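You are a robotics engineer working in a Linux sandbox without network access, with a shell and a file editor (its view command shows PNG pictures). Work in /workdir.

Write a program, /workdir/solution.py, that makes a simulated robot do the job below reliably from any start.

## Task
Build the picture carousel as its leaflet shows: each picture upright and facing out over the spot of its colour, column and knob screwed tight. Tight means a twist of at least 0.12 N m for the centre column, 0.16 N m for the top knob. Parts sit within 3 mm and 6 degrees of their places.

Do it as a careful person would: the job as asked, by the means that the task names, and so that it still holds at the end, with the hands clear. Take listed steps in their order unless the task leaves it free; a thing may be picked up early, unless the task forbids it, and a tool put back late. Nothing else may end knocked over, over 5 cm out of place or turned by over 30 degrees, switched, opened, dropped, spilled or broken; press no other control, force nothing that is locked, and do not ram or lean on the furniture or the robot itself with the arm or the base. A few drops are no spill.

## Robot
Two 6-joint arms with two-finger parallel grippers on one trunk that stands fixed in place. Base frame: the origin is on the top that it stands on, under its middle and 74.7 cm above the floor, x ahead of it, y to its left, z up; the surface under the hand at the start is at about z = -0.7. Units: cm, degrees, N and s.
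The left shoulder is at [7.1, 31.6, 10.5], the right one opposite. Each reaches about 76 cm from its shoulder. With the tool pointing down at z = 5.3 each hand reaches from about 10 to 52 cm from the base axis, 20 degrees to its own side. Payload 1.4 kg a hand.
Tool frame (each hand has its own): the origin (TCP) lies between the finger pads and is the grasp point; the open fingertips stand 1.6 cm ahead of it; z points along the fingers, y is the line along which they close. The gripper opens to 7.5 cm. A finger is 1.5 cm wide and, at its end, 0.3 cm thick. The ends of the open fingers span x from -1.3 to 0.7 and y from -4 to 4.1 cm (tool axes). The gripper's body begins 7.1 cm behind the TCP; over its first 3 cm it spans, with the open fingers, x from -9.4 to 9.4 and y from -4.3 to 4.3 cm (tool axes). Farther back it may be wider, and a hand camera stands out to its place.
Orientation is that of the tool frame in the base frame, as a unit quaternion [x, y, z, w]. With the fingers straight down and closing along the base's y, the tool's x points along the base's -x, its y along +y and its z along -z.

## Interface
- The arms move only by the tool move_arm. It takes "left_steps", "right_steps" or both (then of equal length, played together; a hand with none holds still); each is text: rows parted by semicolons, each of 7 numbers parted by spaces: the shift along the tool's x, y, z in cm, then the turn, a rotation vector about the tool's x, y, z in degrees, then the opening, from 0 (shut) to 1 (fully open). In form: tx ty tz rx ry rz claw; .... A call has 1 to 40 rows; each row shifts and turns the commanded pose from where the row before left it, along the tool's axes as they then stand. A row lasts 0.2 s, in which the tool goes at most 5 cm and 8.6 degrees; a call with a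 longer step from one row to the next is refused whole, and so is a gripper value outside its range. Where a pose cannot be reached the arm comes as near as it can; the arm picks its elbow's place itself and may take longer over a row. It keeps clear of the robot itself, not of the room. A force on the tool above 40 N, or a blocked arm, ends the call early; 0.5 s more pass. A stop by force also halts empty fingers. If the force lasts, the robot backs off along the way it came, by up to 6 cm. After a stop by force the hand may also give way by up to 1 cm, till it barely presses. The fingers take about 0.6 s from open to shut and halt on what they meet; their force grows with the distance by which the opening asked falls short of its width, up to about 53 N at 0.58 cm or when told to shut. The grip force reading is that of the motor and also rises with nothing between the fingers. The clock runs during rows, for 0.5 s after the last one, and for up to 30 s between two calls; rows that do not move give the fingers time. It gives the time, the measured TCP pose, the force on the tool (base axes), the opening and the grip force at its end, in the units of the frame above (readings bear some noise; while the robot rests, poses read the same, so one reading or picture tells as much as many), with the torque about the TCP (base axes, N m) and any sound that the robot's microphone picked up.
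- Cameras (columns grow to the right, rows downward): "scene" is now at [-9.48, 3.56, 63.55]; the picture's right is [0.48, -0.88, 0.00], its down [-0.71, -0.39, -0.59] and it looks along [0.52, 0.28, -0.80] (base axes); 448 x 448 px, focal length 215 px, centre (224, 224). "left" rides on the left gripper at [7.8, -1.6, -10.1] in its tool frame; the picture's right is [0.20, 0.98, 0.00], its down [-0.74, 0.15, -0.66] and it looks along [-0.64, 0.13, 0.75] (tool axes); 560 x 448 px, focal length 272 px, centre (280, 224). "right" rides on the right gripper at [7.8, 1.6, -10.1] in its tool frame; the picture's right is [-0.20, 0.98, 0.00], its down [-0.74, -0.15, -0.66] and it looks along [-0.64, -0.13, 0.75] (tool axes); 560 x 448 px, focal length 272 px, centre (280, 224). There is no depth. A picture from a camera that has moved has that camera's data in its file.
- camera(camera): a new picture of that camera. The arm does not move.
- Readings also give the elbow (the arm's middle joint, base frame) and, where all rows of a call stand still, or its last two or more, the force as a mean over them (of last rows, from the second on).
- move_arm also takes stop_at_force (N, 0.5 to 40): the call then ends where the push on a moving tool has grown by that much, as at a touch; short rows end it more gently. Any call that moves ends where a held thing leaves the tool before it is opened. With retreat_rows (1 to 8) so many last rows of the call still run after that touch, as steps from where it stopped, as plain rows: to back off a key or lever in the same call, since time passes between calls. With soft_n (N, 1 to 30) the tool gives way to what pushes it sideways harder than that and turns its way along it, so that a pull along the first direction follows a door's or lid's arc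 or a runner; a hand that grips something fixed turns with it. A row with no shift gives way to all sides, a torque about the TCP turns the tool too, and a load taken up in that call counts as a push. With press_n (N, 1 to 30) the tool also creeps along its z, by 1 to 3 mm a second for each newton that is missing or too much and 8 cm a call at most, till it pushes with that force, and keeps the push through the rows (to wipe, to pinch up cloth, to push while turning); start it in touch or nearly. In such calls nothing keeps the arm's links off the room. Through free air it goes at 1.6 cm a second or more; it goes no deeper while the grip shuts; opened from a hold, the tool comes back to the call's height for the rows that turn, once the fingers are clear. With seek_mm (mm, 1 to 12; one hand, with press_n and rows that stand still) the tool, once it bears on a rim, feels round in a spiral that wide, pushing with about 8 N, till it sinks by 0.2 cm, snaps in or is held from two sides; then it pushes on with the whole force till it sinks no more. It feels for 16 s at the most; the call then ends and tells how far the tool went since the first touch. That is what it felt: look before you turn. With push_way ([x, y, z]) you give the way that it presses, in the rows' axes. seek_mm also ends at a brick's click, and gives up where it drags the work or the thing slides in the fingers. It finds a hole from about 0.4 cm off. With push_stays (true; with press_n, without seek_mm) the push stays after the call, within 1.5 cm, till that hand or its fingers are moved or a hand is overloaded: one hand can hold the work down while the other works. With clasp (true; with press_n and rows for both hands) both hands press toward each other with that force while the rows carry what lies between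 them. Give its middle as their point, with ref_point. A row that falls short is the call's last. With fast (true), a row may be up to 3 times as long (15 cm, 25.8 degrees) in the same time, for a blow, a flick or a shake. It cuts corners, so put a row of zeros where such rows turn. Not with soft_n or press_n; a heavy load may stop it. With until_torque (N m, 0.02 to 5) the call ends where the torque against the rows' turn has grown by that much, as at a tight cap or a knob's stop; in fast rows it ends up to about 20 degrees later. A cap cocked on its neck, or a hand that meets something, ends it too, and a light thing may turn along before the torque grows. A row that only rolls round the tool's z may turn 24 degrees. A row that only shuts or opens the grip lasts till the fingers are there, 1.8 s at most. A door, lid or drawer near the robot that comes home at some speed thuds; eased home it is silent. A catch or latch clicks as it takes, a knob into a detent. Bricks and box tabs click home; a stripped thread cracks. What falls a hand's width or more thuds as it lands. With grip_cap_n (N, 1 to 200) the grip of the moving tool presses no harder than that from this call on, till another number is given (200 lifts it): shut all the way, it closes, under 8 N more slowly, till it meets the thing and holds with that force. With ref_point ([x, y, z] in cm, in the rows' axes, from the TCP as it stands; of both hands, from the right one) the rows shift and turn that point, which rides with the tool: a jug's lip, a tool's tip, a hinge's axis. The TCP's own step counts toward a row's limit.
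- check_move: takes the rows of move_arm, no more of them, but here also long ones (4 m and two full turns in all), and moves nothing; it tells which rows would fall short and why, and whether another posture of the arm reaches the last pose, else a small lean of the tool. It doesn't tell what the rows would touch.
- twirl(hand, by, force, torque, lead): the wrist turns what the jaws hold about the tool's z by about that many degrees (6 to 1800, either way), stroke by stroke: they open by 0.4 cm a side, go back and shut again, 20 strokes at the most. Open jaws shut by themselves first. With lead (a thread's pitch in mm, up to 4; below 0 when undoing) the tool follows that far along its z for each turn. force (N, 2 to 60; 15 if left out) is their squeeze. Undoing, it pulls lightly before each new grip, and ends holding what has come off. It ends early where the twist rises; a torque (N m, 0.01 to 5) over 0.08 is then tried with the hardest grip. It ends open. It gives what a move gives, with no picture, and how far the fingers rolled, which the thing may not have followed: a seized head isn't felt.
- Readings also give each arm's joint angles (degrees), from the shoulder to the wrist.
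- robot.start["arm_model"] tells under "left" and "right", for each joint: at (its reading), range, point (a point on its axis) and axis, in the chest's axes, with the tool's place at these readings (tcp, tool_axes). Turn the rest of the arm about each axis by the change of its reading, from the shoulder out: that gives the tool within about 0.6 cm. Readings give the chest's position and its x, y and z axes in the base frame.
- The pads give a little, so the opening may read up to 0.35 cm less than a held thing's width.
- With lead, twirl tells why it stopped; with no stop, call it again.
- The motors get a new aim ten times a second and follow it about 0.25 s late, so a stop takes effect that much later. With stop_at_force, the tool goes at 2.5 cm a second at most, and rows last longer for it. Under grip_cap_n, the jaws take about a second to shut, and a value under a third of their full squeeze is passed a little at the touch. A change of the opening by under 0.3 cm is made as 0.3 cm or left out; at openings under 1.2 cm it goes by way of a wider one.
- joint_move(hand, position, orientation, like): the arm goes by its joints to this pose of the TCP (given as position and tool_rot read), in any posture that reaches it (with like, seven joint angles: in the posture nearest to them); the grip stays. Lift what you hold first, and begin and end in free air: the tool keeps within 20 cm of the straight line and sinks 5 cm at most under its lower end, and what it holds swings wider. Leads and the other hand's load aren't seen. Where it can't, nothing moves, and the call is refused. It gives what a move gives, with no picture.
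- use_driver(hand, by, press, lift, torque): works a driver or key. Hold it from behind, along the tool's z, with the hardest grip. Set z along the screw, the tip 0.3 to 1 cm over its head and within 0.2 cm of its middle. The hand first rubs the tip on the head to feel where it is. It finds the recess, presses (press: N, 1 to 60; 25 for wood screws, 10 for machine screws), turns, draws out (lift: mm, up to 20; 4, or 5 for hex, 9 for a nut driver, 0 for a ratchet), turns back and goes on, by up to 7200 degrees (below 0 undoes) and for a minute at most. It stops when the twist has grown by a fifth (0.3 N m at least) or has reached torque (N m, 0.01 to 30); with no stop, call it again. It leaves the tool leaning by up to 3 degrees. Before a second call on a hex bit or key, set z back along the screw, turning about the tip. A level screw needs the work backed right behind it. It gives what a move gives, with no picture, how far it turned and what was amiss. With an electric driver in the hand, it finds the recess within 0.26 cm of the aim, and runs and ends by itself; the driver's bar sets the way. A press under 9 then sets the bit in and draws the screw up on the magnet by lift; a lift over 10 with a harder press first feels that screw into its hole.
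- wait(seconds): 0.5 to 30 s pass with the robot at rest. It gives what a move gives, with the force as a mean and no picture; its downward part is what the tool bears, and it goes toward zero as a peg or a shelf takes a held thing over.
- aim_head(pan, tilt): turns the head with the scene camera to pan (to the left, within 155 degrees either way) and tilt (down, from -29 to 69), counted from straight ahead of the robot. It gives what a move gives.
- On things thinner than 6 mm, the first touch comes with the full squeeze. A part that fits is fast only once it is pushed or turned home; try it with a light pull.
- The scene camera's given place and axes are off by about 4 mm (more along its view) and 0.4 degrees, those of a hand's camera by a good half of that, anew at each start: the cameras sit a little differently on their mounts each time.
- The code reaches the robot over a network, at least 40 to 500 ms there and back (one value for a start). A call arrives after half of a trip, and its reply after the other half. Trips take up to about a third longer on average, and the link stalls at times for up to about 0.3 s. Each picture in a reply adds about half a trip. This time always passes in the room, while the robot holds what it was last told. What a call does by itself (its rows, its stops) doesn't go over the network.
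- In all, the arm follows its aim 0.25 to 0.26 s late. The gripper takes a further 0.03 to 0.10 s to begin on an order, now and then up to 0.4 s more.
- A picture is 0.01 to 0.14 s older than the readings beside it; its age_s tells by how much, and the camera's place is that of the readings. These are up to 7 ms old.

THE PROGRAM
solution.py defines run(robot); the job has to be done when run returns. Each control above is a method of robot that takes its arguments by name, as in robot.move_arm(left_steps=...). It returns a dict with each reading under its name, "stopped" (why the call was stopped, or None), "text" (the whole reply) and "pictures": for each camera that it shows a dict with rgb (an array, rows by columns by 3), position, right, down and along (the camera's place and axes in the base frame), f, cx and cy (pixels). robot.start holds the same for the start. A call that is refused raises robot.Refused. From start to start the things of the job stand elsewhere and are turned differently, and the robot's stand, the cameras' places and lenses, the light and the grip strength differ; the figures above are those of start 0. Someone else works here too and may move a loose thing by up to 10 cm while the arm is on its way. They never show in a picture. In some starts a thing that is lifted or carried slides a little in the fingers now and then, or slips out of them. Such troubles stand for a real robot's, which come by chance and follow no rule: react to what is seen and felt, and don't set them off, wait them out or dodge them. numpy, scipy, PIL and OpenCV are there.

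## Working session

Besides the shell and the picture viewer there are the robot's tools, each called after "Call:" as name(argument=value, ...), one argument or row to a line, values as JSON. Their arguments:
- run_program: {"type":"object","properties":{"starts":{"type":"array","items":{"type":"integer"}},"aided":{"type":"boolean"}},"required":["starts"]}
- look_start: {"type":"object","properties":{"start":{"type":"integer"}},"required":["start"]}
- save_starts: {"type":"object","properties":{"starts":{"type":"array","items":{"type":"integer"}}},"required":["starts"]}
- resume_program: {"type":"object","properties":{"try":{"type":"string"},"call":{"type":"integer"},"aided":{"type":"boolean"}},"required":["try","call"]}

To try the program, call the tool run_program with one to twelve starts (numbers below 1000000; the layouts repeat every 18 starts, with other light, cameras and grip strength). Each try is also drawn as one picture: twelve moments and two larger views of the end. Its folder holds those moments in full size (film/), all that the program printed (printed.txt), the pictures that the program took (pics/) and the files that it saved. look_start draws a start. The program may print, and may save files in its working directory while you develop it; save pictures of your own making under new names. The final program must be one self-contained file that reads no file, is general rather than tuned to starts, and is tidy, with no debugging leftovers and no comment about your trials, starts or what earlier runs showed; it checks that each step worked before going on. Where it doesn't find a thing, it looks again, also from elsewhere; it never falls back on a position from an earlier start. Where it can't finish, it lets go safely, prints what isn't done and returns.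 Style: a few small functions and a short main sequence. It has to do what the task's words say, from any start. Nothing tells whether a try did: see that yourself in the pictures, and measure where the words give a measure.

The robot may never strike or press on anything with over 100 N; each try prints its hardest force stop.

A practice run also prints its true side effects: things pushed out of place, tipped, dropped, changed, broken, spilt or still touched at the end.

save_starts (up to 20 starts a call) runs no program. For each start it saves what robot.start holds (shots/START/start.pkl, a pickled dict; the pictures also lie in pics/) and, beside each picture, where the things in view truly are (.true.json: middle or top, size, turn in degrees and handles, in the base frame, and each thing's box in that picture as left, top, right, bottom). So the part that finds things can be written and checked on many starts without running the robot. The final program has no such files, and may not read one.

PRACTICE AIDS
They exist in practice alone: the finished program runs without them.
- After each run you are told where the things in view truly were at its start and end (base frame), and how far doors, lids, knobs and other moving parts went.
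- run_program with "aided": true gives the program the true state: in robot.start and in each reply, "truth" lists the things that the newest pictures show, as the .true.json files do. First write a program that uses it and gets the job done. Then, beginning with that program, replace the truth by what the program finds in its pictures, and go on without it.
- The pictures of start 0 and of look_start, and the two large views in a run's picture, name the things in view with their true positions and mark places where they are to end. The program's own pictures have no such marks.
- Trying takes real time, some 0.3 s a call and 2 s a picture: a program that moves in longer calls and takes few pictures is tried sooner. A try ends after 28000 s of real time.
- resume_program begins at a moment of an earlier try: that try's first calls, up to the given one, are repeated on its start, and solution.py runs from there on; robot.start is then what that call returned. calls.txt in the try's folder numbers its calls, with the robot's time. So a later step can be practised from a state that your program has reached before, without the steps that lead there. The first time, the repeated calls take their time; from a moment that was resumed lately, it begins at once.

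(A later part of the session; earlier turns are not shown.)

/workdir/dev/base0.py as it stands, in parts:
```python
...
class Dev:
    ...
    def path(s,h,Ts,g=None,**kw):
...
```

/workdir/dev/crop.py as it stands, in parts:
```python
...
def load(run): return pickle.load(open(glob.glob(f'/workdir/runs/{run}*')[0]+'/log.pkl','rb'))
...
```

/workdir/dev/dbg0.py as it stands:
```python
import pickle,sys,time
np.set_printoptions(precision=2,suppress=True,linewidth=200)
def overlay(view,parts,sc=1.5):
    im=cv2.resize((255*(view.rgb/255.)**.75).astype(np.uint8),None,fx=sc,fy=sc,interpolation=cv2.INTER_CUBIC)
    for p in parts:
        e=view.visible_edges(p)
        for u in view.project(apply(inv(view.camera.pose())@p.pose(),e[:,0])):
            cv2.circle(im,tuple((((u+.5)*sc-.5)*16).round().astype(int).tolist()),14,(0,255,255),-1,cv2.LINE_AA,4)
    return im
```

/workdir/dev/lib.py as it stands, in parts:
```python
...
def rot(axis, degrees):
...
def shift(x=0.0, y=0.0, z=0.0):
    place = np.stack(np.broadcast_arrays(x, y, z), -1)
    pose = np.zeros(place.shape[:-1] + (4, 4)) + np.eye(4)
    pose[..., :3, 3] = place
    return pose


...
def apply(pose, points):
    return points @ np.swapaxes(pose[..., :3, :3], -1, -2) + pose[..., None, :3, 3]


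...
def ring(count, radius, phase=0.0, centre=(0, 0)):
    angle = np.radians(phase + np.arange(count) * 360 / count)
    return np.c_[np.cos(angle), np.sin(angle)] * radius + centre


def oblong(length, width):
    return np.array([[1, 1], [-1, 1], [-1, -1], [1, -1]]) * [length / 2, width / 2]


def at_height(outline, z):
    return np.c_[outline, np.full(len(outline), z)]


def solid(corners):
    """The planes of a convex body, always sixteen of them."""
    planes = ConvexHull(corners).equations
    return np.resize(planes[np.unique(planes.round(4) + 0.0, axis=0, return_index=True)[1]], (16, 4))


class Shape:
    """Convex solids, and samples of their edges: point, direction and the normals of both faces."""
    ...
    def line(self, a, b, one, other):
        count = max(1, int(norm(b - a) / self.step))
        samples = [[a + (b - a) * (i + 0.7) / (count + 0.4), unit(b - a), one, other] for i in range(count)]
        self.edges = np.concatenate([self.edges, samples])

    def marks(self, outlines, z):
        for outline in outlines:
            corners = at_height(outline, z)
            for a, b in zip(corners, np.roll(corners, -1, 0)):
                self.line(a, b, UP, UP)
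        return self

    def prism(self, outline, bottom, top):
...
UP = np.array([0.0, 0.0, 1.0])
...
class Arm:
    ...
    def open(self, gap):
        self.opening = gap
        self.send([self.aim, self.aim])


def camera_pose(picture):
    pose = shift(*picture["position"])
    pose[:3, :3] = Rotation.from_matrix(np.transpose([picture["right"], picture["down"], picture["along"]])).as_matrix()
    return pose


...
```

View /workdir/v/m.png

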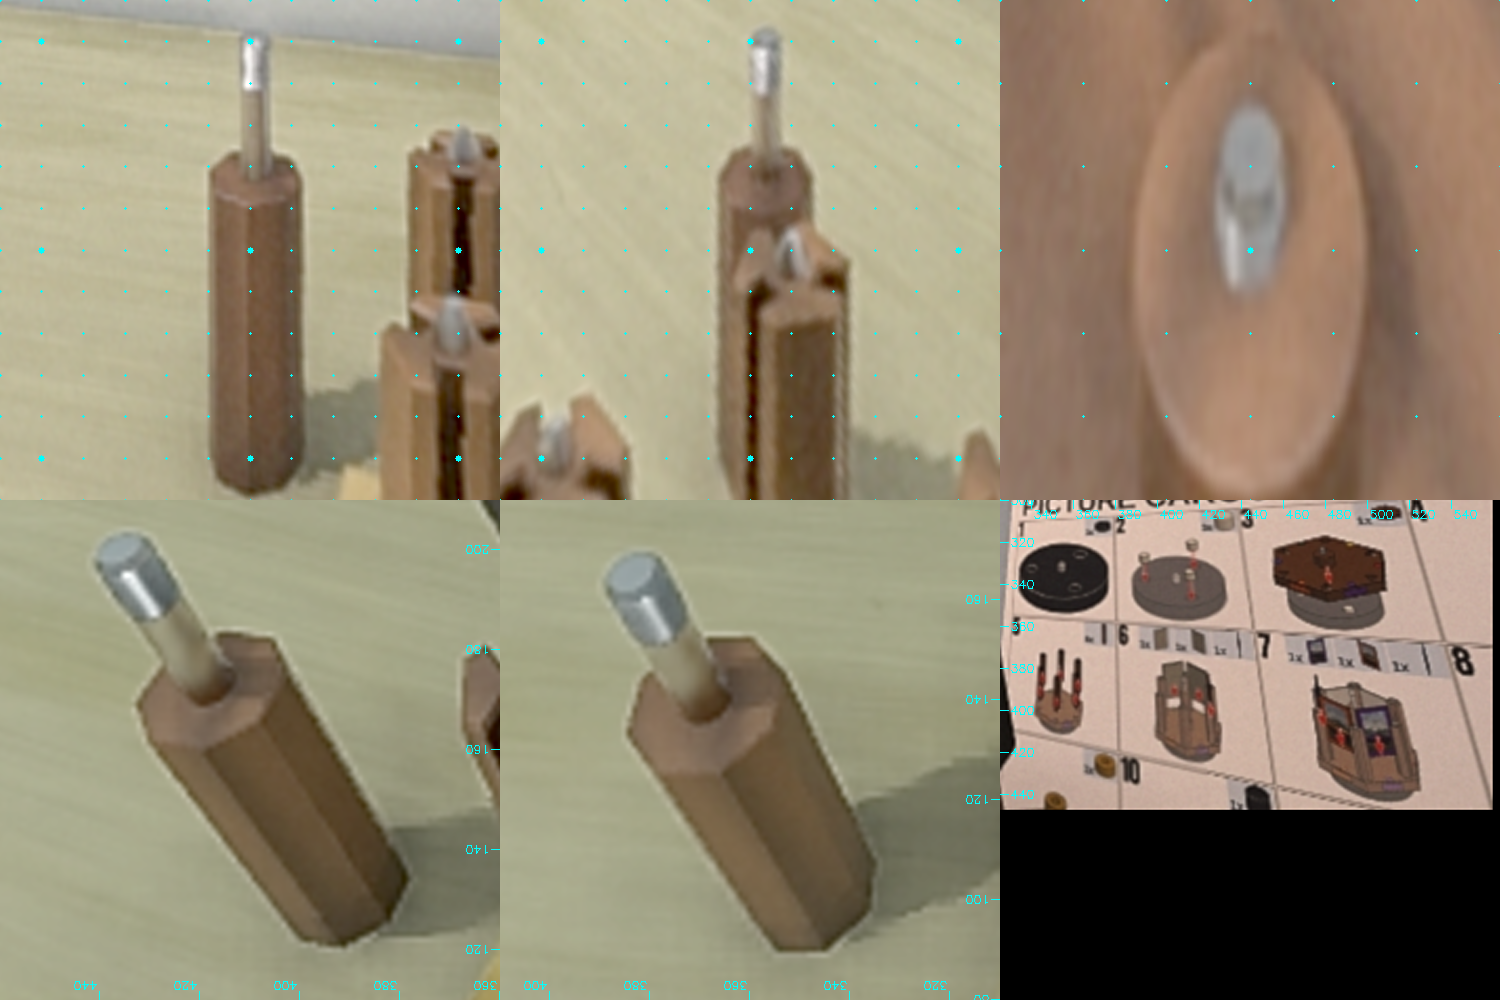

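```bash
cd /workdir/src; cp c_parts.py ../dev/c_parts_old.py; cat > c_parts.py <<'E'
COLOURS = {"red": 0, "yellow": 50, "green": 125, "blue": 220, "orange": 25, "purple": 278}  # hues, in the spots' order
SOCKETS, SPOTS, POCKETS = ring(6, 6.62), ring(6, 6.58, 30), ring(3, 4.2)

FOOT = Shape(120).prism(ring(48, 6.0), 0, 1.6).prism(ring(10, 0.4), 1.6, 2.75).marks([ring(14, 0.755, 0, c) for c in POCKETS], 1.6)
GLIDE = Shape(0).prism(ring(14, 0.68), 0, 1.1)
TURNTABLE = (Shape(60).prism(ring(6, 8.3), 0, 1.4).prism(ring(24, 1.39), 1.4, 3.2).prism(ring(10, 0.33), 3.2, 4.5)
             .marks([ring(3, 0.92, 180 + 60 * k, c) for k, c in enumerate(SOCKETS)] + [ring(10, 0.53, 0, c) for c in SPOTS], 1.4))
COLUMN = Shape(45, 0.4).prism(ring(8, 1.18, 22.5), 0, 6.8).prism(ring(10, 0.33), 6.8, 10.4)
POST = Shape(120).prism(ring(6, 1.09, 30), 0.8, 9.4)
for face in at_height(ring(3, 1), 0):
    for lip in (0.95 * face + 0.2 * np.cross(UP, face), 0.95 * face - 0.2 * np.cross(UP, face)):
        POST.line(lip + 1.1 * UP, lip + 8.8 * UP, face, face)
PICTURE = Shape(360).prism(oblong(5.6, 0.3), 0, 8.6)  # it faces along its -y
ROOF = (Shape(60).prism(ring(6, 8.3), 0, 0.6).prism(ring(24, 1.48), 0.6, 1.8)
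        .marks([ring(10, 0.39, 0, c) for c in SOCKETS], 0.6).marks([ring(10, 0.42)], 1.8))
COLLAR = Shape(0).prism(ring(20, 1.09), 0, 0.9).marks([ring(10, 0.42)], 0.9)
KNOB = Shape(0).prism(ring(24, 1.3), 0, 1.8)
POST_RACK = Shape(180, 0.8).prism(oblong(9.9, 14.8), 0, 1.4)
PICTURE_RACK = Shape(180, 0.8).prism(oblong(16, 17), 0, 1.4)
TRAY = Shape(180, 0.8).marks([oblong(8.5, 22)], 0.75)

FINGER = np.array([solid([(x, y, z) for z, xs, ys in sections for x in xs for y in ys]) for sections in (
    [(1.7, (-0.6, 0.8), (-0.08, 0.4)), (-1.3, (-2.7, 0.9), (0.0, 0.85))],
    [(-1.3, (-2.7, 0.9), (0.0, 0.9)), (-7.0, (-8.5, 1.3), (0.2, 3.3))])])
PALM = np.array([solid([(x, y, z) for x in (-9.4, 0.6) for y in (-6, 6) for z in (-6.3, -25)])])


E
cd ..; python3 - <<'E'
import json,pickle
for s in (48,33):
    T={}
    for c in ['scene','left','right']:
        for t in json.load(open(f'shots/{s}/pics/000_{c}.true.json'))['things']:
            T[(t['name'],tuple(t.get('centre',t.get('top'))))]=t
    print(s,'; '.join(f"{k[0].split()[1 if 'small' in k[0] else -1]} {k[1][:2]} {t['yaw']:.0f}" for k,t in sorted(T.items())))
import cv2,numpy as np
g=[cv2.resize(pickle.load(open(f'shots/{s}/start.pkl','rb'))['pictures']['scene']['rgb'][90:350,70:400],None,fx=2,fy=2,interpolation=cv2.INTER_CUBIC) for s in (48,33,22,32,27,19)]
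cv2.imwrite('v/m.png',np.vstack([np.hstack(g[:3]),np.hstack(g[3:])])[:,:,::-1])
E
```

```text
48 foot (22.2, 39.3) 130; roof (28.4, 84.5) -170; column (34.1, 72.0) -52; post (37.9, 64.3) -57; post (38.2, 59.5) -57; post (38.5, 54.7) -57; post (43.0, 59.8) -57; post (43.3, 55.0) -57; blue (21.6, 14.0) -87; green (33.4, 23.6) -87; orange (33.9, 14.8) -87; purple (27.2, 23.2) -87; red (27.8, 14.4) -87; yellow (21.0, 22.8) -87; knob (41.4, 17.8) -88; turntable (11.0, 60.6) 73
33 collar (40.2, -9.6) 90; foot (16.0, 11.7) -99; roof (12.3, 52.9) -114; post (39.0, 24.9) -62; post (39.1, 29.7) -62; post (39.3, 34.5) -62; post (43.7, 24.8) -62; post (43.9, 29.6) -62; post (44.1, 34.4) -62; blue (18.3, -14.0) -92; green (31.0, -5.6) -92; orange (30.7, -14.4) -92; purple (24.8, -5.4) -92; red (24.5, -14.2) -92; yellow (18.6, -5.2) -92; turntable (25.6, 30.6) -98
```

View /workdir/v/m.png

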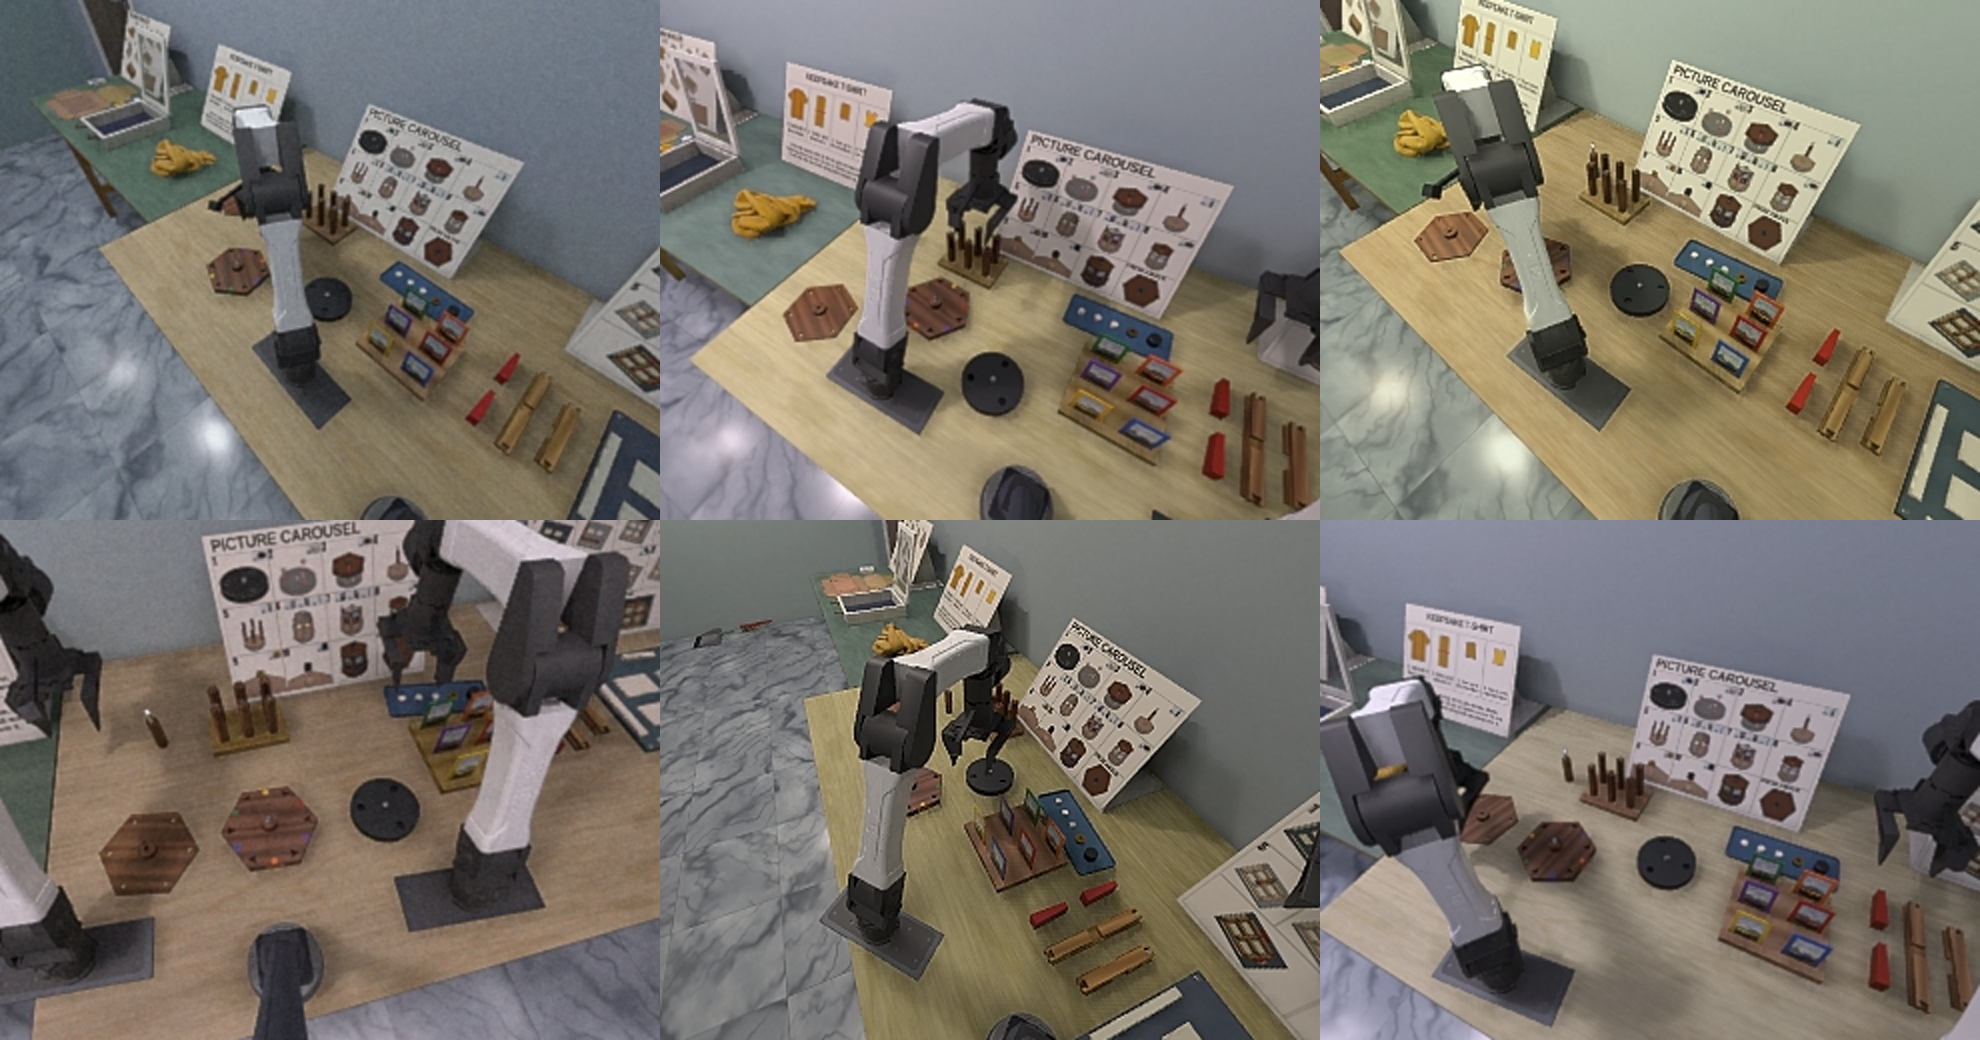

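```bash
cd /workdir/dev; cat ../src/{a_math,b_shape,c_parts,d_see,e_arm}.py dbg0.py > lib.py; cat > tr.py <<'E'
import json,pickle,glob,os,numpy as np
STARTS=sorted(int(os.path.basename(d)) for d in glob.glob('/workdir/shots/*') if os.path.exists(d+'/start.pkl'))
def truth(s):
    T={}
    for s2 in STARTS:
        if s2%18==s%18:
            for c in ['scene','left','right']:
                for t in json.load(open(f'/workdir/shots/{s2}/pics/000_{c}.true.json'))['things']:
                    if 'centre' in t:T[(t['name'],*np.round(t['centre'][:2]))]=t
    return list(T.values())
def start(s): return pickle.load(open(f'/workdir/shots/{s}/start.pkl','rb'))
E
cat > t.py <<'E'
from lib import *
from tr import *
acc={}
for s in STARTS:
    p=start(s)['pictures']['scene'];C=camera_pose(p);im=p['rgb'].astype(float)+4;lo=im.min(2);w=im[lo>=np.percentile(lo,97)].mean(0);L=np.log(im/w)
    F=np.dstack([L[...,0]-L[...,1],L[...,2]-L[...,1],L.mean(2)])
    for t in json.load(open(f'/workdir/shots/{s}/pics/000_scene.true.json'))['things']:
        n=t['name'];T=shift(*t['centre'])@rot('z',t['yaw'])
        X={'carousel foot':at_height(ring(8,3),0),'turntable':at_height(ring(8,4),-.8),'carousel roof':at_height(ring(8,4),-.3),'grooved post':np.array([[0,0,z] for z in (-2,0,2.)]),'nylon glide':np.array([[0,-2.5,-.5],[1,-2.5,-.5]]),'small purple picture':np.array([[x,0,3.9] for x in (-2,-1,0,1,2.)])}.get(n)
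        if X is None:continue
        Y=apply(inv(C)@T,X);u=(Y[:,:2]/Y[:,2:]*p['f']+224).astype(int);acc.setdefault(n,[]).append(np.median(F[u[:,1],u[:,0]],0))
        if n=='carousel foot':
            Y=apply(inv(C)@T,at_height(ring(8,8.5),-1.5));u=(Y[:,:2]/Y[:,2:]*p['f']+224).astype(int);acc.setdefault('table',[]).append(np.median(F[u[:,1],u[:,0]],0))
for n,a in acc.items():print(n,np.percentile(a,[10,50,90],axis=0).T.round(2).tolist())
E
python3 t.py
```

```text
carousel foot [[-0.05, -0.03, -0.01], [0.02, 0.05, 0.07], [-1.65, -1.49, -1.37]]
table [[0.02, 0.07, 0.12], [-0.3, -0.23, -0.17], [-0.68, -0.53, -0.34]]
turntable [[0.12, 0.3, 0.35], [-0.25, -0.19, -0.04], [-1.33, -1.05, -0.69]]
grooved post [[0.24, 0.38, 0.55], [-0.88, -0.48, -0.24], [-2.48, -1.9, -1.49]]
small purple picture [[0.04, 0.21, 0.29], [0.08, 0.29, 0.41], [-1.17, -0.91, -0.77]]
carousel roof [[-0.02, 0.29, 0.35], [-0.29, -0.14, 0.02], [-1.08, -0.79, -0.44]]
nylon glide [[-0.33, -0.27, -0.21], [0.24, 0.27, 0.31], [-1.1, -1.0, -0.89]]
```

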